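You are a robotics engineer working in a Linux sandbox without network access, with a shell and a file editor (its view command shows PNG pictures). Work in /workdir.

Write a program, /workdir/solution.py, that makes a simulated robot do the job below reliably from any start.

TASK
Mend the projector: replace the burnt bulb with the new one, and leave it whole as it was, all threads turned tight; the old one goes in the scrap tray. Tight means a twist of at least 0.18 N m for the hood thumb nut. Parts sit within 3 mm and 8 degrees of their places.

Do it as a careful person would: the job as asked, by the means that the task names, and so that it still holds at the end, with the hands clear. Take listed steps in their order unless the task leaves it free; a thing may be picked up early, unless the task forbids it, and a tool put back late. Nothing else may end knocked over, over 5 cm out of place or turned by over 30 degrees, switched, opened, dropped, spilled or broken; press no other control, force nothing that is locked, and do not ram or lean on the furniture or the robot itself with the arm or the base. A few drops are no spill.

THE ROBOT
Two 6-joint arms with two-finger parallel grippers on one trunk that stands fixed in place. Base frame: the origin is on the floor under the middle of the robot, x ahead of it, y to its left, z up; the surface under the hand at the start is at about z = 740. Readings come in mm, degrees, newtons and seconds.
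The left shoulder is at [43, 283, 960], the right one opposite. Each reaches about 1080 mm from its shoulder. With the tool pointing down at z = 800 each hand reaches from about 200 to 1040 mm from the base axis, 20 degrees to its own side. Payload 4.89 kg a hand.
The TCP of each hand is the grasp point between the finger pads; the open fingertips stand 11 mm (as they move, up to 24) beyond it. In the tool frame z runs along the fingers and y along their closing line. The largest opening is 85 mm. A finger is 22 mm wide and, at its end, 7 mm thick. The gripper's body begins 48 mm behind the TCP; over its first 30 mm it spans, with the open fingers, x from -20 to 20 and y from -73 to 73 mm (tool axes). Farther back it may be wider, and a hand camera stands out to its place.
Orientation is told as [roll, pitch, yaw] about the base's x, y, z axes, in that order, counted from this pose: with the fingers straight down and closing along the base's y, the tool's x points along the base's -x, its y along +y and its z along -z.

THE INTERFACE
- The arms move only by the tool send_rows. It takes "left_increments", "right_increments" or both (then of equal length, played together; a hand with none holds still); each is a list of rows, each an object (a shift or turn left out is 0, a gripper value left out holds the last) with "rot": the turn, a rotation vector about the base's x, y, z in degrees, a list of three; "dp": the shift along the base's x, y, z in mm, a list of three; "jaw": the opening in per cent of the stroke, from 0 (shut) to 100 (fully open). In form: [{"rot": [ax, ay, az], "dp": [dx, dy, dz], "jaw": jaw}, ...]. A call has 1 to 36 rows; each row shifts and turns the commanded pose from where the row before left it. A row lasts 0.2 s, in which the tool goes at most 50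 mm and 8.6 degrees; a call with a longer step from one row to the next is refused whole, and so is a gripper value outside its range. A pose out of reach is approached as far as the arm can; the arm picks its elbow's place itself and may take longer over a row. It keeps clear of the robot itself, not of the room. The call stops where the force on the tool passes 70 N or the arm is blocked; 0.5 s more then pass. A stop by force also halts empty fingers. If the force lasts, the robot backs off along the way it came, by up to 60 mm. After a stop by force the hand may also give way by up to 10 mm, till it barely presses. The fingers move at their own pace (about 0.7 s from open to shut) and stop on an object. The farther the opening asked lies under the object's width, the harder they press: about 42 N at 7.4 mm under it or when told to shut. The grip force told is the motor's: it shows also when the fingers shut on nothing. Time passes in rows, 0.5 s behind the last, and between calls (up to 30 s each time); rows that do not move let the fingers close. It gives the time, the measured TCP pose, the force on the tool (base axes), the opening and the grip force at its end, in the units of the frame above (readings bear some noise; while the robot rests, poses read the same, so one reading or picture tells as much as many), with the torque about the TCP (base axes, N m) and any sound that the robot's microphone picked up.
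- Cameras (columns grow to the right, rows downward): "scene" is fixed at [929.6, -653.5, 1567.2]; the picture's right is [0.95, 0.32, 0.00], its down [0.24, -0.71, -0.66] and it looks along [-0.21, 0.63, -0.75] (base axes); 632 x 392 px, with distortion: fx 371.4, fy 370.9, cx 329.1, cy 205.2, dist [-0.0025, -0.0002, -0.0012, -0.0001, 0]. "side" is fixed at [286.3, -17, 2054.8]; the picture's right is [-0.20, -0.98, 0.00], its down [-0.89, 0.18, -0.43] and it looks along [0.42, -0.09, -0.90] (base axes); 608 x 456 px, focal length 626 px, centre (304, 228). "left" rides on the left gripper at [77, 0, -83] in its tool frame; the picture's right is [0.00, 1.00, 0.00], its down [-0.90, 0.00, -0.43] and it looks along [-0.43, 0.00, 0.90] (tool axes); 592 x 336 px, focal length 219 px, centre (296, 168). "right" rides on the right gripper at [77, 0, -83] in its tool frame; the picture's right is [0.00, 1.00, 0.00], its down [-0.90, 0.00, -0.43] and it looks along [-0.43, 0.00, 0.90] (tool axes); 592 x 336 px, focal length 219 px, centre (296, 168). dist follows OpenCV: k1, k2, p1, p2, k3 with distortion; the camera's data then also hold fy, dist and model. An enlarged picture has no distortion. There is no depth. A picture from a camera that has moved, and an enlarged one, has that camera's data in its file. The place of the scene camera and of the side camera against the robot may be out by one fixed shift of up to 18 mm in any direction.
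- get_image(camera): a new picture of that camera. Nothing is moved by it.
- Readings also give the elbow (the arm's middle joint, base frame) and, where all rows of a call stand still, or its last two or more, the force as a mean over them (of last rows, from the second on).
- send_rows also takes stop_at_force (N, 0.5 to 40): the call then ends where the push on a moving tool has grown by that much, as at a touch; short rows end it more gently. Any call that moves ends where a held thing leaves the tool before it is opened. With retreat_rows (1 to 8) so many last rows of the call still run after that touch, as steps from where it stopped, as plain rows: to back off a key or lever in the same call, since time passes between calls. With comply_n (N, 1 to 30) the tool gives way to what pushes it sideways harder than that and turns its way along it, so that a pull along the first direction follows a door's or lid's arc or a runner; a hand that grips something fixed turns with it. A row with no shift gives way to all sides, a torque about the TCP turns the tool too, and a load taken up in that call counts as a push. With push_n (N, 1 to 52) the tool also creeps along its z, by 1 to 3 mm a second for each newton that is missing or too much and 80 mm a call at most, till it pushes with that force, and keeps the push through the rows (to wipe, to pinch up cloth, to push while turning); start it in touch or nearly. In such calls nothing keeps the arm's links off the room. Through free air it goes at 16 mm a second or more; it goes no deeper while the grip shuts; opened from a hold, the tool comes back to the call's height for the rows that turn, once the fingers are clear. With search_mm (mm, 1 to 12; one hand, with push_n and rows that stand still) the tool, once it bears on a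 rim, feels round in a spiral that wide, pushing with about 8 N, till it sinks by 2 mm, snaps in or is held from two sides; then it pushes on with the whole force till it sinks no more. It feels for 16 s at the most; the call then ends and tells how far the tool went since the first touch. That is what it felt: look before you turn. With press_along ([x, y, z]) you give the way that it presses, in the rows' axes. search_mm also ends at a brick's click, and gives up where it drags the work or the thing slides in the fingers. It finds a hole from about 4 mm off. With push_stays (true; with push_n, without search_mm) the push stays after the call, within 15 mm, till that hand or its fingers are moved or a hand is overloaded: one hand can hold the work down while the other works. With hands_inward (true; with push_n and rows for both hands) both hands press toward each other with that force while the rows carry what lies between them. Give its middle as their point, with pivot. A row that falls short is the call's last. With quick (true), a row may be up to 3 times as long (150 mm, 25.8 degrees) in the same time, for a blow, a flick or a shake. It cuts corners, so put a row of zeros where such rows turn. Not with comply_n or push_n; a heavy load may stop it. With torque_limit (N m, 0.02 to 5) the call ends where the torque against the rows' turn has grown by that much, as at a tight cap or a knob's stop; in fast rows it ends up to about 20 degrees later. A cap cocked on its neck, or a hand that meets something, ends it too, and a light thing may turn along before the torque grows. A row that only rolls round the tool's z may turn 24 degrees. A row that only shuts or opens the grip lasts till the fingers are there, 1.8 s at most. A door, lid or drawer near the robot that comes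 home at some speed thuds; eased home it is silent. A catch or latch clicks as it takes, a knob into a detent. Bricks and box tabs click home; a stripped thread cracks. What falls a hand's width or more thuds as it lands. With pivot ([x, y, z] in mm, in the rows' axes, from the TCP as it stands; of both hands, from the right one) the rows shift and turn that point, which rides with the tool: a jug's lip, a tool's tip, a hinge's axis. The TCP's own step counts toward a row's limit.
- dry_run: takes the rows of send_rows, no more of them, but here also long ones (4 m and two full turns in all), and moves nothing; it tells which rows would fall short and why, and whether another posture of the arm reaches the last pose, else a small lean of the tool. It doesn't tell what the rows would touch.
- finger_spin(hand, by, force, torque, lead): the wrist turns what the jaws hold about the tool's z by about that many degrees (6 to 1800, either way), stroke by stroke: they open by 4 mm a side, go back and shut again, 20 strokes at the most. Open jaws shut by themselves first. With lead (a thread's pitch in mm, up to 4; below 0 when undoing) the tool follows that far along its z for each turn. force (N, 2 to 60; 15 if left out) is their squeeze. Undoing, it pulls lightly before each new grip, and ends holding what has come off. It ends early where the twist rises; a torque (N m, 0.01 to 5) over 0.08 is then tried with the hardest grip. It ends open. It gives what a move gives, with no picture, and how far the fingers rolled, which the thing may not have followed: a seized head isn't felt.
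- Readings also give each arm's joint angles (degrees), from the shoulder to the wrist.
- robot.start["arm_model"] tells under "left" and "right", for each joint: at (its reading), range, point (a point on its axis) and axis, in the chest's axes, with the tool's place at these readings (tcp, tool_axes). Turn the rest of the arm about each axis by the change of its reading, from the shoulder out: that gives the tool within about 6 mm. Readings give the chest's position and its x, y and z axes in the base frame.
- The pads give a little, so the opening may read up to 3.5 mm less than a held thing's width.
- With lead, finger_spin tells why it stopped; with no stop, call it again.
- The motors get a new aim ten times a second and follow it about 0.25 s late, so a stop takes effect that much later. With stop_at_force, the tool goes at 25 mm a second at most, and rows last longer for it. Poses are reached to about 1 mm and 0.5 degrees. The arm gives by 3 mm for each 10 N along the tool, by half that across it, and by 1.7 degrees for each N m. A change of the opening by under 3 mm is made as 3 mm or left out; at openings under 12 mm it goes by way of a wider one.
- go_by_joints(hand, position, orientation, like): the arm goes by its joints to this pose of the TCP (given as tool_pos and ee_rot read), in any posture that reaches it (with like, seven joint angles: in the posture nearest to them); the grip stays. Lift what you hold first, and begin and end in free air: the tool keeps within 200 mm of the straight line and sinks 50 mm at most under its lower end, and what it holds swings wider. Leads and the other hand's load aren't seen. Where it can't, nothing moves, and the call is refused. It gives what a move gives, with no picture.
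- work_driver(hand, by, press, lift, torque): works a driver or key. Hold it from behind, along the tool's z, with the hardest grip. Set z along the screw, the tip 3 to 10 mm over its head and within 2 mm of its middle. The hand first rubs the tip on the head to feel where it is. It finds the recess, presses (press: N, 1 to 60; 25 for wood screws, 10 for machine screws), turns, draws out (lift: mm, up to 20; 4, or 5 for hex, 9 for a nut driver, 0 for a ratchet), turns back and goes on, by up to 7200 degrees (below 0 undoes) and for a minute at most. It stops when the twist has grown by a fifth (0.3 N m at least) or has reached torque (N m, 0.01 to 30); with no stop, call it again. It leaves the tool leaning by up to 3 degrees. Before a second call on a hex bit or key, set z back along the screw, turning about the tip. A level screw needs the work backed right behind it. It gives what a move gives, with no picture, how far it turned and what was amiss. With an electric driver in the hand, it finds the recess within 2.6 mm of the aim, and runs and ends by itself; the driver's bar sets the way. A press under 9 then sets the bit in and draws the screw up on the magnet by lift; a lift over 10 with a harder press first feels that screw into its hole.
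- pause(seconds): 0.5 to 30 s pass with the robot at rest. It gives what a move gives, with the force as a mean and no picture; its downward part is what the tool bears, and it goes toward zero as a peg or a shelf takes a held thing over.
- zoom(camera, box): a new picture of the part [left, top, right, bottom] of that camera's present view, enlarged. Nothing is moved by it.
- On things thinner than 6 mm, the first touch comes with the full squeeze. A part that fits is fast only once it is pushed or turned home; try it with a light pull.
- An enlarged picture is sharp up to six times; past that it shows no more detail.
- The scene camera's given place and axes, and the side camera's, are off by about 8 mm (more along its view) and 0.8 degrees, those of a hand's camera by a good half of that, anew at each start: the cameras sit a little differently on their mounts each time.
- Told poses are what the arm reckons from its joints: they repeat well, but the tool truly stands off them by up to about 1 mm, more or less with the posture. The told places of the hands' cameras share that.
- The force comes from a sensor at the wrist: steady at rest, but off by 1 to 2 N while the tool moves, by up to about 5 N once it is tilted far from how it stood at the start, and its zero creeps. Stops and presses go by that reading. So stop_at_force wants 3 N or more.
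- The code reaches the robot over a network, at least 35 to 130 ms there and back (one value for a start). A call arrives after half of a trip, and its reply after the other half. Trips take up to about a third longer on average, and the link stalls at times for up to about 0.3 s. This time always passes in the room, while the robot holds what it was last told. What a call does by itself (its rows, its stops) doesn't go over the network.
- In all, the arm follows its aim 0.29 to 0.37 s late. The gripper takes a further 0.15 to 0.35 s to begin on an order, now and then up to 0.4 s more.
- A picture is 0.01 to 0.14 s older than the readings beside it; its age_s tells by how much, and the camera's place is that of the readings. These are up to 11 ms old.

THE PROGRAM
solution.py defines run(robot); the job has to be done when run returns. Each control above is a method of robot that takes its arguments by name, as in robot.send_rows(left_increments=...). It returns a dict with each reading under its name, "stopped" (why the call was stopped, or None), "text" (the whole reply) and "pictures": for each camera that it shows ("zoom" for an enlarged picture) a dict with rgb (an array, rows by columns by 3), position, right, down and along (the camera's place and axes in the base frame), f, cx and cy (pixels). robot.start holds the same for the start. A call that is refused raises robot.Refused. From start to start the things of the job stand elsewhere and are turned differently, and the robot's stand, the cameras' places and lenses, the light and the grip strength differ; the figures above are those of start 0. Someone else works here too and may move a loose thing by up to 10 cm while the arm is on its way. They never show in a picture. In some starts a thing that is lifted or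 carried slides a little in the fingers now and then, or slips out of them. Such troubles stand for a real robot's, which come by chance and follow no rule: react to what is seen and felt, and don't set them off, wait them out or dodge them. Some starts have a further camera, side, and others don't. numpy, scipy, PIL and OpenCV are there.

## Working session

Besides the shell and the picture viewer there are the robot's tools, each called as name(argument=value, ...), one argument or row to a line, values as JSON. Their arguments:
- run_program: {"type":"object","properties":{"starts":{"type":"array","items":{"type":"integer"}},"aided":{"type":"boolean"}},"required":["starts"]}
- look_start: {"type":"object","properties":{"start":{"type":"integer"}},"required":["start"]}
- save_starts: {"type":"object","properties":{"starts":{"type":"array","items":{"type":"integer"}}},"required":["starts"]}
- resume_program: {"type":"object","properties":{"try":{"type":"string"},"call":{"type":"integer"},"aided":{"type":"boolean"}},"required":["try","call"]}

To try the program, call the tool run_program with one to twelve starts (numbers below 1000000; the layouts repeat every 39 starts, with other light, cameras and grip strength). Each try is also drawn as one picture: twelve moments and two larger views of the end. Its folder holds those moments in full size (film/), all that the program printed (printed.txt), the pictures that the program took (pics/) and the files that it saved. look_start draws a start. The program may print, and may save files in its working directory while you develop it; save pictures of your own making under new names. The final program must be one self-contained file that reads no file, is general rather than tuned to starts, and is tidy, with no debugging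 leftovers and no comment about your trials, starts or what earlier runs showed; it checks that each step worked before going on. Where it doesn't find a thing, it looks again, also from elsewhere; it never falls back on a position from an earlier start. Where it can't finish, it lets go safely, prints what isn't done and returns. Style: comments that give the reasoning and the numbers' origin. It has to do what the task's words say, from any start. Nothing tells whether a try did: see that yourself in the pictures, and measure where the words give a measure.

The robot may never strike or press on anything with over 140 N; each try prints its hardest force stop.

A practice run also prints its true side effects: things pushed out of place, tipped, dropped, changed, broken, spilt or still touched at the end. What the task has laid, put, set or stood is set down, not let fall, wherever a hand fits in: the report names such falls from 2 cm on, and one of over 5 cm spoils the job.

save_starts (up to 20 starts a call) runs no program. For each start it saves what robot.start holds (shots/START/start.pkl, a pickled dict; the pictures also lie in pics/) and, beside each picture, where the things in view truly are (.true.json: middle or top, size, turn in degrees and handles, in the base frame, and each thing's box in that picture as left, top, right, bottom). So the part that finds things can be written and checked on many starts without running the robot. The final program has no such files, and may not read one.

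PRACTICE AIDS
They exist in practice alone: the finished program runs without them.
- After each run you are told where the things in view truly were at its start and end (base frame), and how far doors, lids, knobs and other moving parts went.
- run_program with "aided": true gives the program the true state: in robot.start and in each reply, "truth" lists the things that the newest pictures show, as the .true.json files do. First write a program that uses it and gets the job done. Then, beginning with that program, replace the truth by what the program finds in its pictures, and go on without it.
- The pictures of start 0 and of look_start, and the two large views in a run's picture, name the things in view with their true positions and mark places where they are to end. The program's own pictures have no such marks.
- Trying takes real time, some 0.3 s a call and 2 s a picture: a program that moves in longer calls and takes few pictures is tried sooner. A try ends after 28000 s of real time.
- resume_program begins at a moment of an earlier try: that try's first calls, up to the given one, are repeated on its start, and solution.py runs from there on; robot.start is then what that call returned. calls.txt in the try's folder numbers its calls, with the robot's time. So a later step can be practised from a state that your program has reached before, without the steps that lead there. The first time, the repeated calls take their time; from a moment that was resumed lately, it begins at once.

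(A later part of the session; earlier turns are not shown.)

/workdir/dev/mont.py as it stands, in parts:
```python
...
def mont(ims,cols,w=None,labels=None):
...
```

run_program(
  starts=[0,1,6,8,10,16],
  aided=true,
)

```text
start 0: the program ran to its end; ended at 80 s after 74 calls; force stops 0; side effects: pj hood is still touched; picture: runs/008_start0/film.png
truly, at the start (base frame, mm): lamp hood middle [830.0, 52.0, 830.0], turned -90.0 degrees; new bulb middle [671.0, -256.0, 752.0], turned -125.0 degrees; hood thumb nut middle [854.0, 106.0, 876.0], turned -90.0 degrees; hood thumb nut middle [806.0, -2.0, 876.0], turned -90.0 degrees; scrap tray top [950.0, -316.0, 744.0], turned -68.0 degrees
truly, at the end (base frame, mm): lamp hood middle [831.0, 55.0, 845.0], turned -90.0 degrees; new bulb middle [671.0, -256.0, 752.0], turned -125.0 degrees; hood thumb nut middle [855.0, 105.0, 895.0], turned -90.0 degrees; hood thumb nut middle [807.0, -2.0, 887.0], turned -90.0 degrees; scrap tray top [950.0, -316.0, 744.0], turned -68.0 degrees; projector body middle [831.0, -5.0, 820.0], turned -90.0 degrees; leaflet middle [1080.0, 66.0, 873.0], turned -83.0 degrees; scrap tray middle [950.0, -316.0, 754.0], turned -68.0 degrees

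start 1: the program ran to its end; ended at 81 s after 74 calls; force stops 0; side effects: pj hood is still touched; picture: runs/008_start1/film.png
truly, at the start (base frame, mm): lamp hood middle [880.0, 202.0, 830.0], turned -90.0 degrees; new bulb middle [752.0, 101.0, 752.0], turned 153.0 degrees; hood thumb nut middle [904.0, 256.0, 876.0], turned -90.0 degrees; hood thumb nut middle [856.0, 148.0, 876.0], turned -90.0 degrees; scrap tray top [907.0, -106.0, 744.0], turned -83.0 degrees
truly, at the end (base frame, mm): lamp hood middle [880.0, 206.0, 845.0], turned -90.0 degrees; new bulb middle [752.0, 101.0, 752.0], turned 153.0 degrees; hood thumb nut middle [904.0, 256.0, 895.0], turned -90.0 degrees; hood thumb nut middle [856.0, 149.0, 886.0], turned -90.0 degrees; scrap tray top [907.0, -106.0, 744.0], turned -83.0 degrees; projector body middle [880.0, 146.0, 820.0], turned -90.0 degrees; leaflet middle [1124.0, 81.0, 873.0], turned -95.0 degrees; scrap tray middle [907.0, -106.0, 754.0], turned -83.0 degrees

start 6: the program ran to its end; ended at 82 s after 74 calls; force stops 0; side effects: pj hood is still touched; picture: runs/008_start6/film.png
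truly, at the start (base frame, mm): lamp hood middle [780.0, 252.0, 830.0], turned -90.0 degrees; new bulb middle [712.0, -53.0, 752.0], turned -95.0 degrees; hood thumb nut middle [804.0, 306.0, 876.0], turned -90.0 degrees; hood thumb nut middle [756.0, 198.0, 876.0], turned -90.0 degrees; scrap tray top [846.0, -167.0, 744.0], turned -56.0 degrees
truly, at the end (base frame, mm): lamp hood middle [780.0, 256.0, 845.0], turned -90.0 degrees; new bulb middle [712.0, -53.0, 752.0], turned -95.0 degrees; hood thumb nut middle [805.0, 306.0, 895.0], turned -90.0 degrees; hood thumb nut middle [756.0, 199.0, 887.0], turned -90.0 degrees; scrap tray top [846.0, -167.0, 744.0], turned -56.0 degrees; projector body middle [780.0, 196.0, 820.0], turned -90.0 degrees; leaflet middle [1014.0, 268.0, 873.0], turned -82.0 degrees

start 8: the program ran to its end; ended at 86 s after 74 calls; force stops 0; side effects: pj hood is still touched; picture: runs/008_start8/film.png
truly, at the start (base frame, mm): lamp hood middle [780.0, 202.0, 830.0], turned -90.0 degrees; new bulb middle [673.0, -143.0, 752.0], turned 28.0 degrees; hood thumb nut middle [804.0, 256.0, 876.0], turned -90.0 degrees; hood thumb nut middle [756.0, 148.0, 876.0], turned -90.0 degrees; scrap tray top [896.0, -181.0, 744.0], turned -61.0 degrees; projector body middle [780.0, 140.0, 809.0], turned -90.0 degrees
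truly, at the end (base frame, mm): lamp hood middle [780.0, 205.0, 845.0], turned -90.0 degrees; new bulb middle [673.0, -143.0, 752.0], turned 28.0 degrees; hood thumb nut middle [804.0, 256.0, 895.0], turned -90.0 degrees; hood thumb nut middle [756.0, 148.0, 887.0], turned -90.0 degrees; scrap tray top [896.0, -181.0, 744.0], turned -61.0 degrees; projector body middle [780.0, 145.0, 820.0], turned -90.0 degrees; leaflet middle [1003.0, 152.0, 873.0], turned -81.0 degrees; scrap tray middle [896.0, -181.0, 754.0], turned -61.0 degrees

start 10: the program ran to its end; ended at 81 s after 74 calls; force stops 0; side effects: pj hood is still touched; picture: runs/008_start10/film.png
truly, at the start (base frame, mm): lamp hood middle [730.0, 52.0, 830.0], turned -90.0 degrees; new bulb middle [624.0, -194.0, 752.0], turned -84.0 degrees; hood thumb nut middle [754.0, 106.0, 876.0], turned -90.0 degrees; hood thumb nut middle [706.0, -2.0, 876.0], turned -90.0 degrees; scrap tray top [894.0, -256.0, 744.0], turned -106.0 degrees; projector body middle [730.0, -10.0, 809.0], turned -90.0 degrees
truly, at the end (base frame, mm): lamp hood middle [731.0, 56.0, 844.0], turned -90.0 degrees; new bulb middle [624.0, -194.0, 752.0], turned -84.0 degrees; hood thumb nut middle [755.0, 107.0, 893.0], turned -90.0 degrees; hood thumb nut middle [706.0, -1.0, 886.0], turned -90.0 degrees; scrap tray top [894.0, -256.0, 744.0], turned -106.0 degrees; projector body middle [730.0, -4.0, 819.0], turned -90.0 degrees; leaflet middle [992.0, 97.0, 873.0], turned -92.0 degrees; scrap tray middle [894.0, -256.0, 754.0], turned -106.0 degrees

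start 16: the program ran to its end; ended at 84 s after 74 calls; force stops 0; side effects: pj hood is still touched; picture: runs/008_start16/film.png
truly, at the start (base frame, mm): lamp hood middle [780.0, 252.0, 830.0], turned -90.0 degrees; new bulb middle [643.0, 69.0, 752.0], turned 178.0 degrees; hood thumb nut middle [804.0, 306.0, 876.0], turned -90.0 degrees; hood thumb nut middle [756.0, 198.0, 876.0], turned -90.0 degrees; scrap tray top [890.0, -167.0, 744.0], turned -68.0 degrees; projector body middle [780.0, 190.0, 809.0], turned -90.0 degrees
truly, at the end (base frame, mm): lamp hood middle [780.0, 256.0, 845.0], turned -90.0 degrees; new bulb middle [643.0, 69.0, 752.0], turned 178.0 degrees; hood thumb nut middle [804.0, 307.0, 894.0], turned -90.0 degrees; hood thumb nut middle [756.0, 199.0, 886.0], turned -90.0 degrees; scrap tray top [890.0, -167.0, 744.0], turned -68.0 degrees; projector body middle [780.0, 196.0, 819.0], turned -90.0 degrees; leaflet middle [1019.0, 148.0, 873.0], turned -95.0 degrees
```

```bash
cd /workdir; ls runs/008_start0; grep pull runs/008_start0/log.txt | cut -d' ' -f4,5,7,9
```

```text
calls.txt
data.pkl
film
film.png
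log.txt
pics
printed.txt
solution.py
[829.9,52.2,893.6] [0.0,-0.1,-0.1] [-2.0,3.4,-3.6] [-0.32,-0.19,0.13]
[829.9,52.2,893.6] [0.1,0.0,-0.1] [-1.9,3.7,-6.0] [-0.46,-0.14,0.05]
[830.0,52.2,893.6] [0.1,0.0,-0.1] [-0.8,2.3,-10.3] [0.15,-0.13,-0.18]
[830.1,52.1,893.6] [0.1,0.1,-0.1] [-0.2,3.3,-12.5] [0.08,0.23,0.15]
[830.3,51.9,893.7] [0.2,0.1,-0.1] [-0.9,0.9,-16.5] [0.08,-0.41,-0.09]
[830.2,51.3,894.7] [0.4,0.1,-0.1] [0.0,-3.0,-21.9] [0.26,0.05,0.02]
[830.0,51.1,895.4] [0.6,0.1,0.0] [1.7,-3.0,-23.5] [0.3,0.1,0.23]
[830.0,50.9,896.9] [0.9,0.1,0.0] [0.3,-2.9,-23.7] [0.45,0.02,0.07]
[830.2,50.7,898.3] [1.0,0.1,-0.1] [0.4,-3.0,-24.7] [0.56,0.08,0.04]
[830.1,51.2,900.4] [1.2,0.1,-0.1] [0.4,-2.3,-25.2] [0.58,0.1,-0.01]
[830.2,51.2,902.0] [1.3,0.1,-0.1] [0.3,-2.6,-24.3] [0.75,0.13,-0.01]
[830.5,51.3,903.6] [1.4,0.1,-0.1] [0.3,-1.7,-25.0] [0.77,0.1,0.01]
[830.8,51.4,904.6] [1.5,0.1,-0.2] [0.5,-2.4,-25.9] [0.84,0.16,-0.04]
[830.3,51.6,906.2] [1.5,0.1,-0.1] [1.2,-2.2,-25.3] [0.97,0.21,0.09]
[830.4,52.0,907.6] [1.7,0.1,-0.1] [-0.3,-1.0,-24.7] [0.96,0.06,-0.15]
[830.7,51.2,909.1] [1.7,0.1,-0.2] [1.0,-1.2,-25.9] [1.0,0.18,0.05]
```

View /workdir/tmp/a.png

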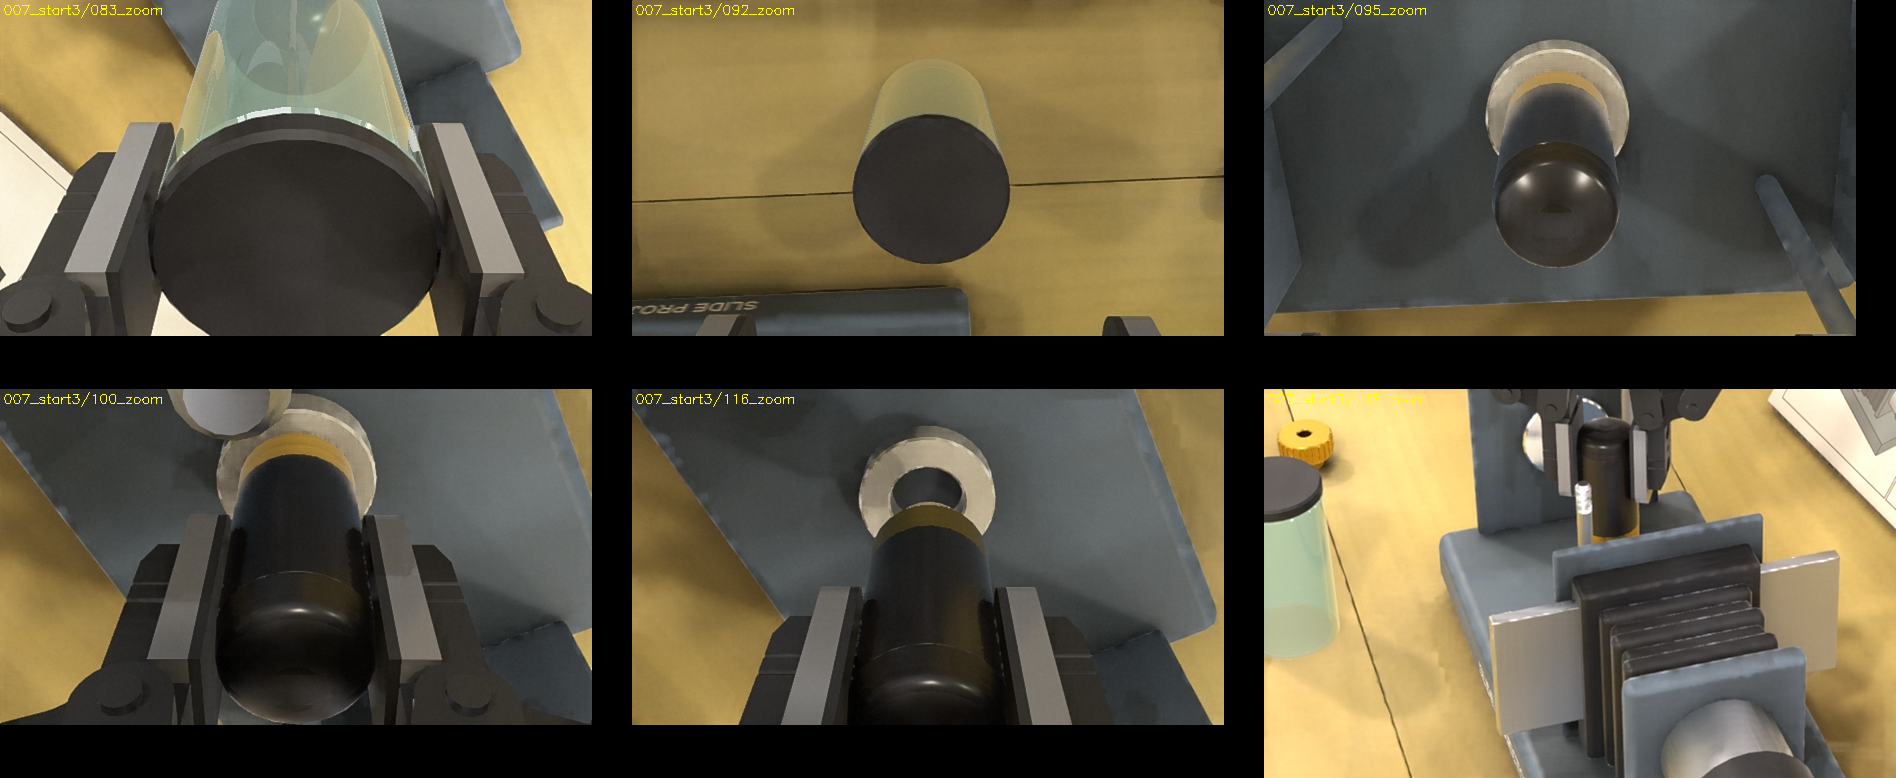

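```bash
cd /workdir; cat > tmp/v.py <<'E'
import pickle,cv2,numpy as np,sys
sys.path.insert(0,'dev'); from mont import mont
ims=[];f=[]
for s in (0,1,6,8,10,16):
    D=pickle.load(open(f'runs/008_start{s}/data.pkl','rb'))
    xs=np.arange(1300,250,-3.);ys=np.arange(900,-900,-3.)
    P=np.stack([*np.meshgrid(xs,ys,indexing='ij'),np.full((len(xs),len(ys)),740.)],-1)
    best=np.full(P.shape[:2],1e9);o=np.zeros(P.shape,np.uint8)
    for d in D:
        if d['tag']!='survey':continue
        c=d['c'];q=P-c['position'];z=q@c['along']
        u=c['cx']+c['f']*(q@c['right'])/z;v=c['cy']+c['f']*(q@c['down'])/z
        im=cv2.remap(c['rgb'],u.astype('f4'),v.astype('f4'),cv2.INTER_LINEAR)
        cost=np.hypot(u-296,v-100)+1000*(v>200);cost[(u<0)|(u>591)|(v<0)|(v>335)]=2e9
        m=cost<best;o[m]=im[m];best[m]=cost[m]
    ims.append(o[...,::-1].copy())
    if s in(0,8): f+=[cv2.resize(d['c']['rgb'][...,::-1],(450,255),interpolation=cv2.INTER_AREA) for d in D if d['tag']=='finger' and d['cam']==('left' if s==8 else 'right')]
cv2.imwrite('tmp/a.png',np.vstack([mont(ims,3),mont(f,4)]))
E
python3 tmp/v.py
```

```text
(no output)
```

View /workdir/tmp/a.png

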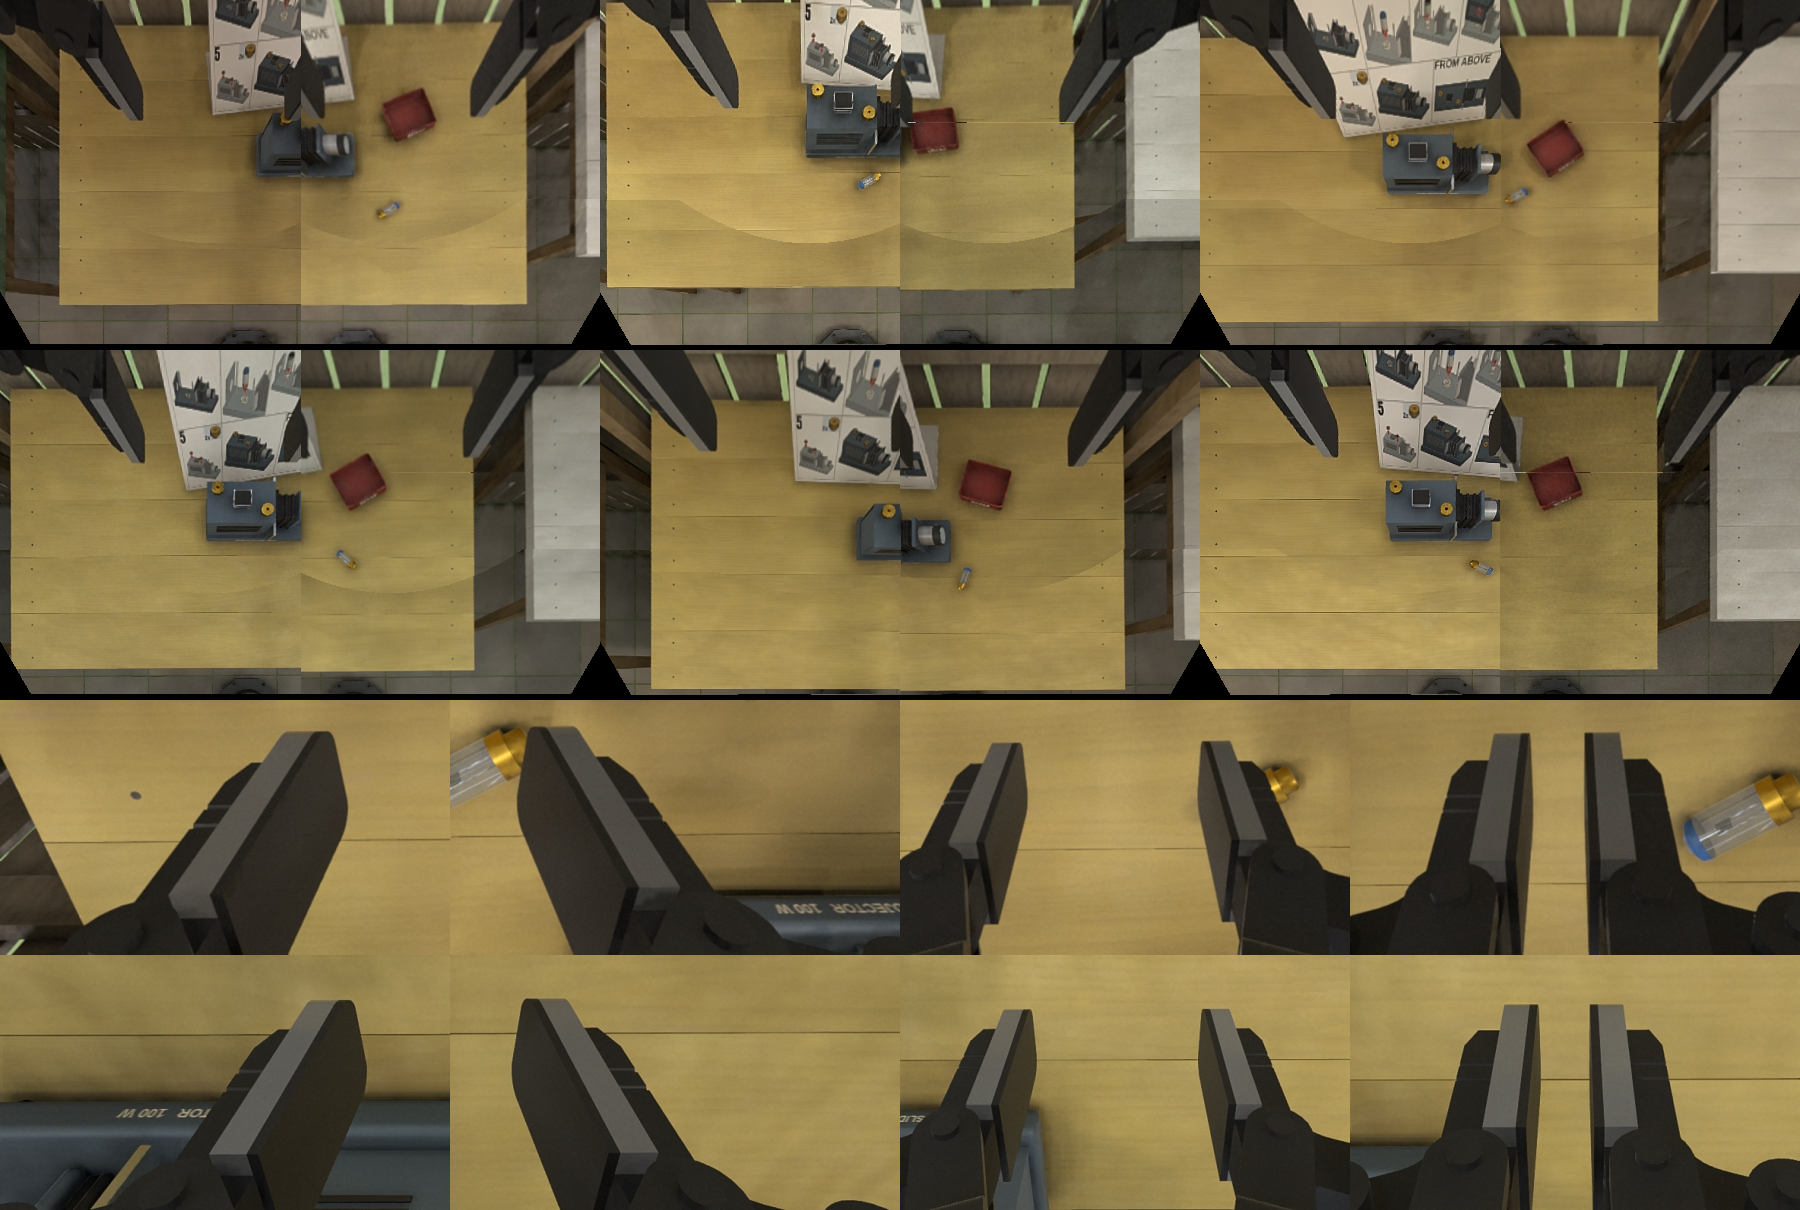

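```bash
cd /workdir; cat > dev/vis0.py <<'E'
import numpy as np, cv2, pickle
from scipy.spatial.transform import Rotation as Rot
from scipy.optimize import least_squares
def turn(v): return Rot.from_rotvec(v,degrees=True).as_matrix()
class View:
    def __init__(s,c):
        s.rgb=c['rgb']; s.f=c['f']; s.c=np.array([c['cx'],c['cy']])-0.5
        s.p0=np.array(c['position']); s.A0=Rot.from_matrix(np.c_[c['right'],c['down'],c['along']]).as_matrix()
        s.set(np.zeros(6))
        s.img=cv2.GaussianBlur(np.sqrt(s.rgb.astype('f4')/255),(0,0),1.0)
    def set(s,m): s.p=s.p0+s.A0@m[:3]; s.A=s.A0@turn(m[3:]); return s
    def proj(s,P):
        q=(np.asarray(P)-s.p)@s.A
        return s.c+s.f*q[...,:2]/q[...,2:]
def circle(c,r,n=48):
    a=np.arange(n)*2*np.pi/n
    return c+r*np.c_[np.cos(a),np.sin(a),0*a], np.c_[-np.sin(a),np.cos(a),0*a]
def line(a,b,n=12):
    a,b=np.array(a,float),np.array(b,float); t=(np.arange(n)+.5)/n
    return a+t[:,None]*(b-a), np.tile((b-a)/np.linalg.norm(b-a),(n,1))
def cat(*e): return np.vstack([x[0] for x in e]),np.vstack([x[1] for x in e])
def snap(v,P,T,reach):
    uv=v.proj(P); t=v.proj(P+.1*T)-uv; t/=np.linalg.norm(t,axis=1)[:,None]; n=np.c_[-t[:,1],t[:,0]]
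    s=np.arange(-np.ceil(reach)-2,np.ceil(reach)+2.1,1.0)
    prof=0
    for k in(-2,0,2):
        g=(uv[:,None]+s[None,:,None]*n[:,None]+k*t[:,None]).astype('f4')
        prof=prof+cv2.remap(v.img,g[...,0],g[...,1],cv2.INTER_LINEAR,borderMode=cv2.BORDER_REPLICATE)/3
    G=np.linalg.norm(prof[:,2:]-prof[:,:-2],axis=2)/2; s=s[1:-1]
    pk=(G[:,1:-1]>=G[:,2:])&(G[:,1:-1]>G[:,:-2])
    sc=G[:,1:-1]*pk*np.exp(-.5*(s[1:-1]/reach)**2)
    j=sc.argmax(1)+1; i=np.arange(len(j)); a,b,c=G[i,j-1],G[i,j],G[i,j+1]
    off=s[j]+np.clip(.5*(a-c)/np.minimum(a-2*b+c,-1e-9),-.5,.5)
    H,W=v.rgb.shape[:2]
    ok=(sc.max(1)>.008)&(uv[:,0]>2)&(uv[:,0]<W-3)&(uv[:,1]>2)&(uv[:,1]<H-3)
    return uv+off[:,None]*n,n,ok
def fit(model,x0,sig,reaches,prior=None):
    x=np.array(x0,float); prior=x.copy() if prior is None else prior
    for reach in reaches:
        M=[snap(v,P,T,reach) for v,P,T in model(x)]
        sc=max(.5,reach/4)
        def raw(x): return np.concatenate([((v.proj(P)-q)*n).sum(1)[ok] for (v,P,T),(q,n,ok) in zip(model(x),M)])
        for it in range(4):
            r=raw(x); J=np.stack([(raw(x+1e-3*e)-r)/1e-3 for e in np.eye(len(x))],1)
            w=1/(1+(r/sc)**2)/sc**2/4
            H=J.T@(J*w[:,None])+np.diag(1/np.square(sig))
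            x=x-np.linalg.solve(H,J.T@(w*r)+(x-prior)/np.square(sig))
    r=raw(x)
    return x,np.median(abs(r)),np.mean(abs(r)<1),np.sqrt(np.diag(np.linalg.inv(H)))
def draw(v,P,col=(0,255,0),im=None):
    im=v.rgb[...,::-1].copy() if im is None else im
    for u in v.proj(P): cv2.circle(im,tuple(np.round(u*8).astype(int)),6,col,-1,cv2.LINE_AA,3)
    return im
E
cat > tmp/cal.py <<'E'
import sys; sys.path.insert(0,'dev')
from vis0 import *; from mont import mont
np.set_printoptions(precision=2,suppress=True,linewidth=150)
out={};ims=[]
for s in (0,1,6,8,10,16):
    D=pickle.load(open(f'runs/008_start{s}/data.pkl','rb'))
    h=[t for t in D[2]['truth'] if t['name']=='lamp hood'][0]['centre']
    N=np.array([[h[0]-24,h[1]-54,884.3],[h[0]+24,h[1]+54,884.3]])
    V=[(View(d['c']),int(d['tag'][3])) for d in D if d['tag'].startswith('nut')]
    # start from blob centres
    obs=[]
    for v,k in V:
        g=v.rgb.astype(float); m=((g[...,0]>1.7*g[...,2])&(g[...,0]>110)).astype('u1')
        n,l,st,c=cv2.connectedComponentsWithStats(m); u=v.proj(N[k]); A=np.pi*(12.7*v.f/np.linalg.norm(N[k]-v.p))**2
        j=[i for i in range(1,n) if .55*A<st[i,4]<1.8*A and np.linalg.norm(c[i]-u)<70]
        if j: obs.append((v,k,c[j[0]]))
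    m0=least_squares(lambda m:np.r_[np.concatenate([v.set(m).proj(N[k])-c for v,k,c in obs])/5,m/np.r_[4,4,4,.5,.5,.5]],np.zeros(6),loss='soft_l1').x
    def model(x): return [(v.set(x[:6]),*circle(N[k]+x[6+3*k:9+3*k],x[12])) for v,k,_ in obs]
    x,med,inl,sd=fit(model,np.r_[m0,np.zeros(6),12.7],np.r_[4,4,4,.5,.5,.5,[3]*6,.5],(15,8,4,2,2))
    print(s,len(V),len(obs),x[:6],x[6:],round(med,2),round(inl,2)); out[s]=x[:6]
    if s in (1,6): ims+=[draw(v,P)[:,128:464] for v,P,T in model(x)][:5]
print(sd)
pickle.dump(out,open('tmp/cal.pkl','wb'))
cv2.imwrite('tmp/a.png',mont(ims,5))
E
python3 tmp/cal.py
```

```text
0 12 5 [ 0.39  1.47  1.54 -0.19  0.16  0.24] [ 1.33  2.   -1.14 -0.45 -1.19  1.47 12.49] 0.56 0.73
1 12 5 [ 1.51 -2.49  2.16  0.08 -0.18  0.24] [ 0.06  0.19 -0.17 -0.29 -0.53  0.4  12.83] 0.34 0.8
6 12 7 [ 0.01  2.42  0.57  0.03 -0.51 -0.18] [-0.49 -0.11  0.43 -0.39  0.01 -0.4  13.  ] 0.4 0.78
8 12 7 [ 1.35 -3.4  -8.47 -0.22 -0.03  0.14] [ 0.66  0.24  0.21  0.15 -0.19  0.38 12.87] 0.37 0.82
10 12 4 [-4.36 -2.08 13.15  0.05 -0.26 -0.08] [ 0.31 -0.72  0.39  0.9  -0.61  0.03 12.98] 0.31 0.86
16 12 6 [-0.6  -2.78  0.41  0.22  0.56  0.23] [ 0.16  0.66 -0.17 -0.41 -0.39  0.23 12.79] 0.34 0.84
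[0.66 0.84 1.74 0.05 0.2  0.44 0.45 0.25 1.85 0.45 0.23 1.88 0.04]
```

View /workdir/tmp/a.png

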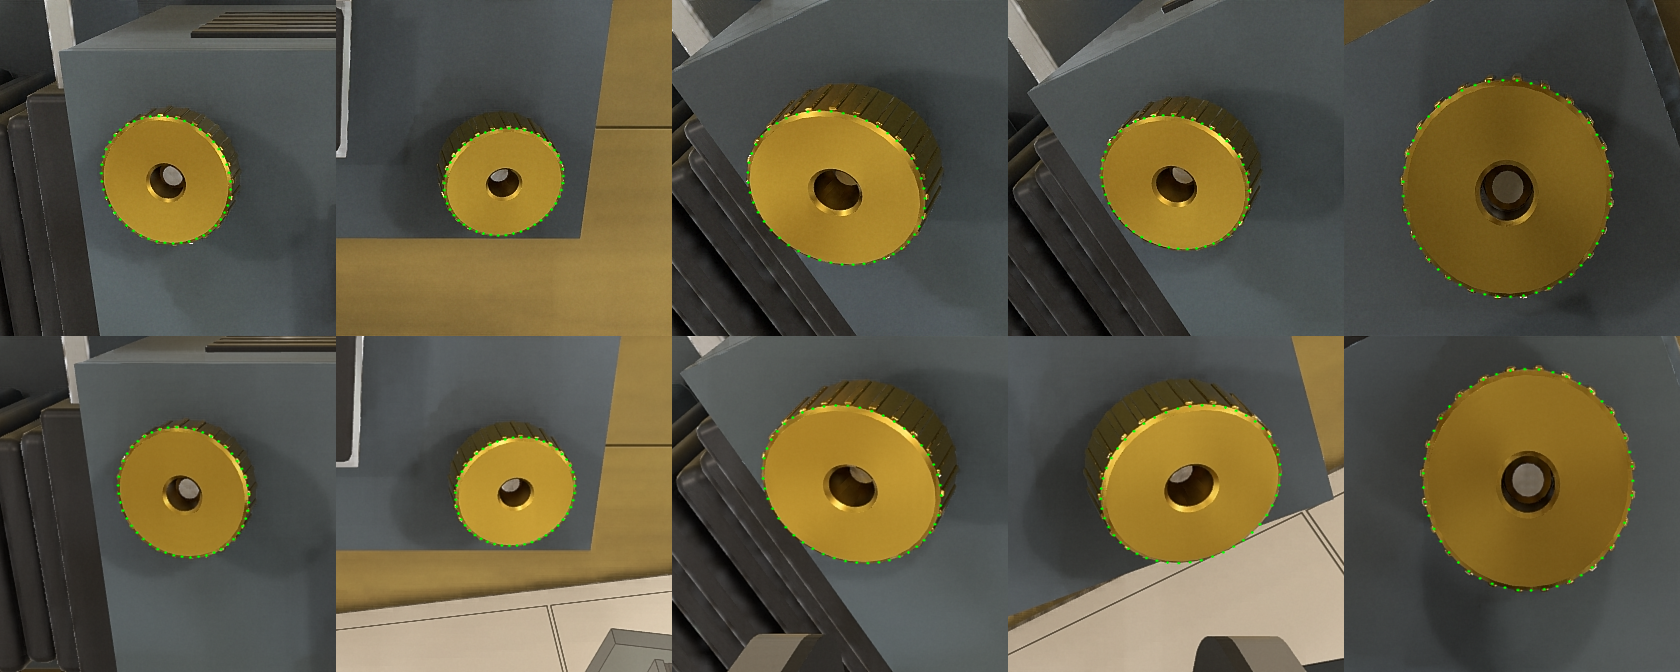

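```bash
cd /workdir; cat > tmp/cal2.py <<'E'
import sys; sys.path.insert(0,'dev')
from vis0 import *; from mont import mont
np.set_printoptions(precision=2,suppress=True,linewidth=150)
cal=pickle.load(open('tmp/cal.pkl','rb'))
def tip(g): return np.sqrt(57.15**2-(g/2-5.5)**2)-32.85
G0=np.array([11,1.3,7.5,37.5,0.,11,0.])
def fing(g,G,s):
    x,y1,y2,L,dz,xf,yf=G; t=tip(g); h=g/2
    e=[line([x,h+y1,t-L+1],[x,h+y1,t-9],14),line([x,h+y2,t-L+1],[x,h+y2,t-9],14),line([x,h+2,t-L],[x,h+7,t-L],6),
       line([9.5,h+1,t-2+dz],[9.5,h+6,t-2+dz],6),line([-xf,h+yf,t-30],[-xf,h+yf,t-9],14)]
    P,T=cat(*e); return P*[1,s,1],T*[1,s,1]
if __name__=='__main__':
  ims=[]
  for s in (1,6):
    D=pickle.load(open(f'runs/008_start{s}/data.pkl','rb'))
    for d in D:
        if d['tag']=='finger' and d['cam']=='left':
            v=View(d['c']).set(cal[s]); P,T=cat(fing(d['gap'],G0,1),fing(d['gap'],G0,-1))
            print(d['gap'],(v.p0-d['p'])@d['R'],Rot.from_matrix(d['R'].T@v.A0).as_euler('zyx',degrees=True))
            ims.append(draw(v,d['p']+P@d['R'].T))
  cv2.imwrite('tmp/a.png',mont([ims[i] for i in (0,2,3,5,6,7)],3))
E
python3 tmp/cal2.py
```

```text
85.1 [ 76.3   1.1 -82.5] [ 89.89 -25.49   0.01]
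85.1 [ 76.3   1.1 -82.5] [ 89.89 -25.49   0.01]
45.1 [ 76.3   1.1 -82.5] [ 89.89 -25.5    0.01]
10.2 [ 76.3   1.1 -82.5] [ 89.89 -25.5    0.01]
85.2 [ 76.54   1.06 -82.67] [ 89.95 -25.48  -0.06]
85.2 [ 76.54   1.06 -82.67] [ 89.95 -25.48  -0.06]
45.3 [ 76.44   0.96 -82.67] [ 89.95 -25.48  -0.06]
10.5 [ 76.44   0.96 -82.67] [ 89.95 -25.48  -0.06]
```

View /workdir/tmp/a.png

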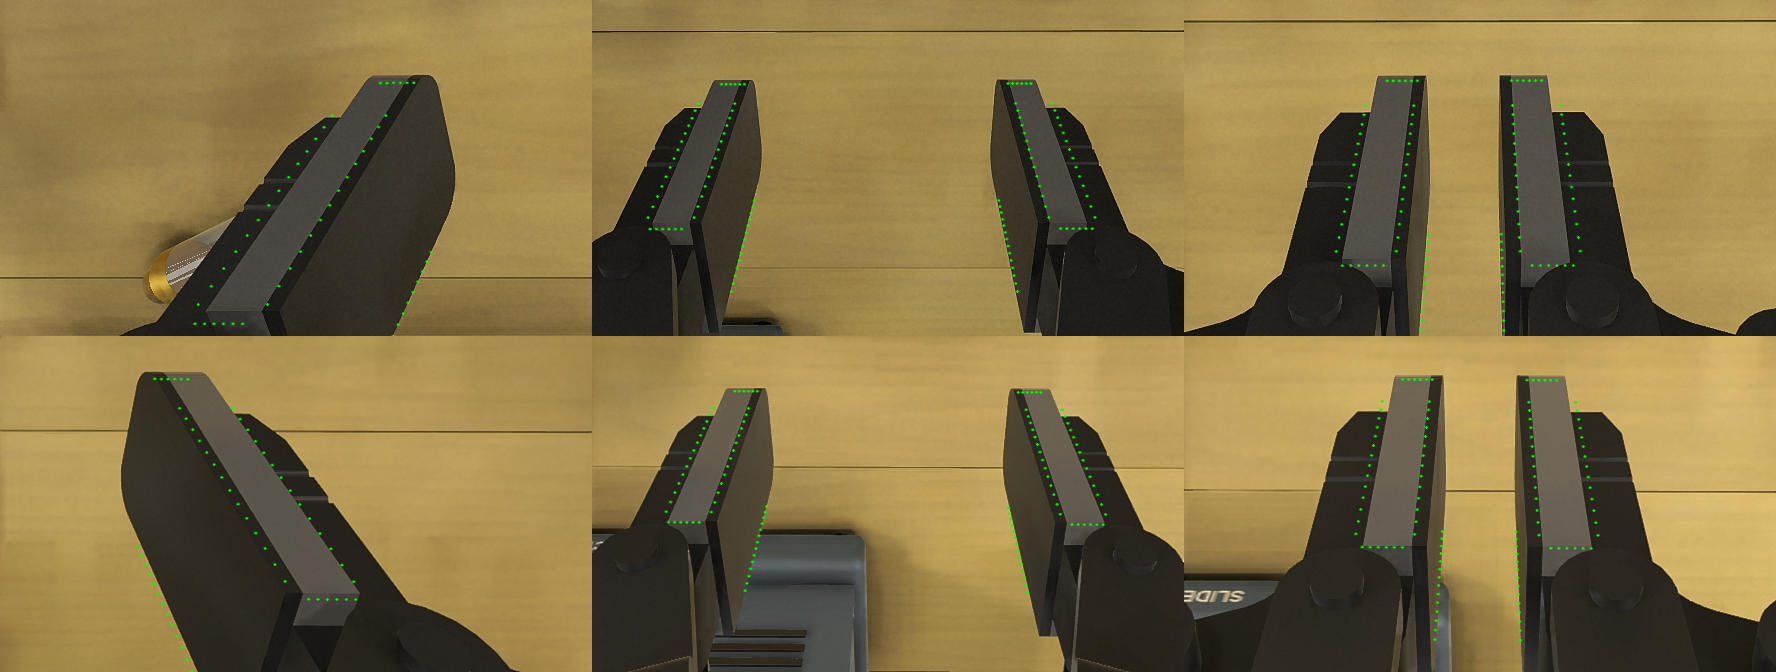

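```bash
cd /workdir; cat > tmp/cal3.py <<'E'
import sys; sys.path.insert(0,'dev');sys.path.insert(0,'tmp')
from cal2 import *
G0=np.array([11,1.3,6.6,37.5,1.,11,0.])
Gs=[];S={}
for s in (0,1,6,8,10,16):
    D=pickle.load(open(f'runs/008_start{s}/data.pkl','rb'))
    if s==0: print(np.array([(d['c']['position']-d['p'])@d['R'] for d in D if d['tag'] in('full','survey')]).T)
    h=[t for t in D[2]['truth'] if t['name']=='lamp hood'][0]['centre']
    N=np.array([[h[0]-24,h[1]-54,884.3],[h[0]+24,h[1]+54,884.3]])
    V=[(View(d['c']),int(d['tag'][3])) for d in D if d['tag'].startswith('nut')]
    Fv=[(View(d['c']),d) for d in D if d['tag']=='finger' and d['cam']=='left']
    x,med,inl,sd=fit(lambda x:[(v.set(x[:6]),*circle(N[k],x[6])) for v,k in V],np.r_[cal[s],12.85],np.r_[8,8,8,1,1,1,.5],(20,15,8,4,2,2))
    print(s,'nuts only',x,round(med,2),round(inl,2))
    def fm(m,G,dg,Fv=Fv):
        o=[]
        for (v,d),e in zip(Fv,[dg[0],*dg]):
            P,T=cat(fing(d['gap']+e,G,1),fing(d['gap']+e,G,-1)); o.append((v.set(m),d['p']+P@d['R'].T,T@d['R'].T))
        return o
    x,med,inl,sd=fit(lambda x:fm(x[:6],x[6:13],x[13:16]),np.r_[x[:6],G0,0,0,0],np.r_[8,8,8,1,1,1,.01,.3,.3,.3,.5,.01,.3,.3,.3,.3],(12,8,4,2,2))
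    print('   fingers',x[:6],x[6:],round(med,2),round(inl,2)); Gs.append(x[6:13])
    S[s]=(fm,x[:6],V,N)
G=np.median(Gs,0);print(G,sd)
for s,(fm,m,V,N) in S.items():
    x,med,inl,sd=fit(lambda x:fm(x[:6],G,x[6:]),np.r_[m,0,0,0],np.r_[8,8,8,1,1,1,.2,.2,.2],(4,2,2),prior=np.zeros(9))
    E=[]
    for v,k in V:
        v.set(x[:6]); e,_,i,_=fit(lambda x:[(v,*circle(N[k]+np.r_[x,0],12.85))],[0,0],[5,5],(15,8,4,2))
        if i>.6:E.append(np.r_[e,0]@v.A0[:,:2])
    print(s,x,round(med,2)); print(np.array(E).T)
print(sd)
E
python3 tmp/cal3.py
```

```text
[[ 76.3   76.3   76.4   76.6   76.2   75.96  76.37  76.48  76.21  76.23]
 [  0.73  -1.04   0.93  -1.04   1.24   0.89   1.05   1.09   1.25   0.76]
 [-82.6  -82.6  -83.   -82.3  -82.8  -82.66 -82.6  -82.6  -82.6  -83.04]]
0 nuts only [ 1.86  1.39 -4.53 -0.25 -0.31 -0.04 12.84] 0.93 0.54
   fingers [ 1.2   2.04 -5.43 -0.16 -0.04  0.04] [11.    1.62  6.65 37.44  0.82 11.    0.08 -0.12  0.07 -0.1 ] 0.05 0.97
1 nuts only [ 1.93 -3.09  0.54 -0.09 -0.23  0.13 12.97] 0.61 0.7
   fingers [ 1.67 -2.1   0.49  0.23 -0.13  0.22] [11.    1.66  6.67 37.4   0.71 11.    0.11 -0.18 -0.05 -0.07] 0.05 0.99
6 nuts only [-0.53  2.18  1.05 -0.11 -0.34  0.02 12.97] 0.87 0.55
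   fingers [ 0.05  3.15  1.15  0.27 -0.5   0.11] [11.    1.55  6.59 37.44  0.82 11.    0.02 -0.01 -0.09 -0.19] 0.13 0.96
8 nuts only [ 1.1  -2.5  -9.24  0.12 -0.02  0.23 12.91] 0.75 0.63
   fingers [ 1.36 -2.15 -9.22  0.25 -0.05  0.17] [11.    1.57  6.6  37.42  0.79 11.    0.07 -0.14  0.02 -0.05] 0.19 0.98
10 nuts only [-4.69 -2.64 13.68  0.11  0.02 -0.18 12.97] 0.72 0.68
   fingers [-4.39 -2.66 13.34  0.14 -0.08 -0.12] [11.    1.55  6.6  37.4   0.74 11.    0.05  0.05 -0.   -0.21] 0.06 1.0
16 nuts only [-0.24 -3.42 -1.5   0.    0.44  0.18 12.97] 0.63 0.76
   fingers [-0.17 -2.31 -1.06  0.42  0.5   0.22] [11.    1.63  6.63 37.44  0.82 11.    0.06 -0.25 -0.03 -0.18] 0.05 0.97
[11.    1.6   6.62 37.43  0.81 11.    0.07] [0.11 0.25 0.44 0.13 0.05 0.02 0.01 0.1  0.11 0.26 0.29 0.01 0.08 0.18 0.13 0.15]
0 [ 1.19  2.06 -5.35 -0.16 -0.04  0.04 -0.14  0.08 -0.06] 0.06
[[ 0.35  0.59  0.23  0.76 -0.32 -0.05 -0.27  0.79  0.83  0.33  0.07]
 [ 0.41  0.31  0.73  0.62  0.17  0.66 -0.12  0.2   0.06 -0.01 -0.33]]
1 [ 1.66 -1.89  0.42  0.35 -0.13  0.22 -0.09  0.06  0.04] 0.09
[[ 0.17  0.31 -0.1   0.07  0.06  0.11 -0.03  0.17  0.07  0.14 -0.11]
 [-0.78 -0.66 -0.23 -0.16 -0.22  0.09  0.03 -0.19 -0.34 -0.17  0.14]]
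6 [ 0.05  3.09  1.13  0.25 -0.5   0.11 -0.06 -0.14 -0.26] 0.14
[[ 0.26 -0.11 -0.27 -0.5   0.4   0.44 -0.13 -0.32 -0.58]
 [-0.67 -0.5  -0.52 -0.17 -0.22  0.27 -0.41 -0.18  0.29]]
8 [ 1.37 -2.18 -9.32  0.25 -0.06  0.17 -0.08  0.04 -0.07] 0.19
[[-0.16  0.19  0.09  0.21 -0.17  0.1   0.35  0.12  0.12  0.36]
 [-0.21 -0.28  0.43  0.26 -0.52 -0.73 -0.86 -0.03 -0.19 -0.31]]
10 [-4.39 -2.59 13.21  0.2  -0.08 -0.12  0.08 -0.   -0.24] 0.11
[[-0.16 -0.12 -0.07  0.11 -0.11 -0.01  0.01  0.14 -0.  ]
 [-0.58 -0.34 -0.27 -0.33  0.02  0.04 -0.3  -0.14 -0.1 ]]
16 [-0.17 -2.29 -1.02  0.42  0.5   0.22 -0.24 -0.02 -0.14] 0.09
[[ 0.44  0.09  0.48 -0.02  0.42  0.44  0.15  0.67  0.63  0.13 -0.16  0.04]
 [-0.54 -0.65 -0.19 -0.13  0.07 -0.56  0.15 -0.04 -0.44 -0.32 -0.65  0.06]]
[0.11 0.12 0.1  0.06 0.06 0.03 0.09 0.06 0.03]
```

```bash
cd /workdir; cat >> tmp/cal3.py <<'E'
print('---')
for s,(fm,m,V,N) in S.items():
    D=pickle.load(open(f'runs/008_start{s}/data.pkl','rb'))
    x,med,inl,sd=fit(lambda x:fm(x[:6],G,x[6:]),np.r_[m,0,0,0],np.r_[8,8,8,1,1,1,.2,.2,.2],(4,2,2),prior=np.zeros(9))
    d0=[d for d in D if d['tag']=='finger' and d['cam']=='left'][2]; v0=View(d0['c']).set(x[:6])
    mp,mA=(v0.p-d0['p'])@d0['R'],d0['R'].T@v0.A
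    res=[]
    for mode in (0,1,2):
        E=[[],[]]
        for d in D:
            if not d['tag'].startswith('nut'): continue
            k=int(d['tag'][3]); v=View(d['c']).set(x[:6])
            if mode==1: v.p=d['p']+d['R']@mp; v.A=d['R']@mA
            if mode==2: v.p=d['p']+v.A@mA.T@mp
            e,_,i,_=fit(lambda x:[(v,*circle(N[k]+np.r_[x,0],12.95))],[0,0],[5,5],(15,8,4,2))
            if i>.6:E[k].append(e)
        res+=[np.sqrt(np.mean(np.vstack([e-np.mean(e,0) for e in E])**2))]
    print(s,np.array(res),np.mean(E[0],0),np.mean(E[1],0))
E
python3 tmp/cal3.py | sed -n '/---/,$p'
```

```text
---
0 [0.22 0.2  0.2 ] [0.28 0.3 ] [0.22 0.39]
1 [0.23 0.15 0.15] [-0.29  0.33] [-0.24  0.13]
6 [0.12 0.22 0.19] [-0.59  0.1 ] [-0.45 -0.31]
8 [0.33 0.18 0.21] [ 0.31 -0.07] [ 0.17 -0.12]
10 [0.2  0.22 0.2 ] [ 0.06 -0.05] [0.19 0.06]
16 [0.26 0.36 0.41] [-0.21  0.12] [-0.49 -0.26]
```

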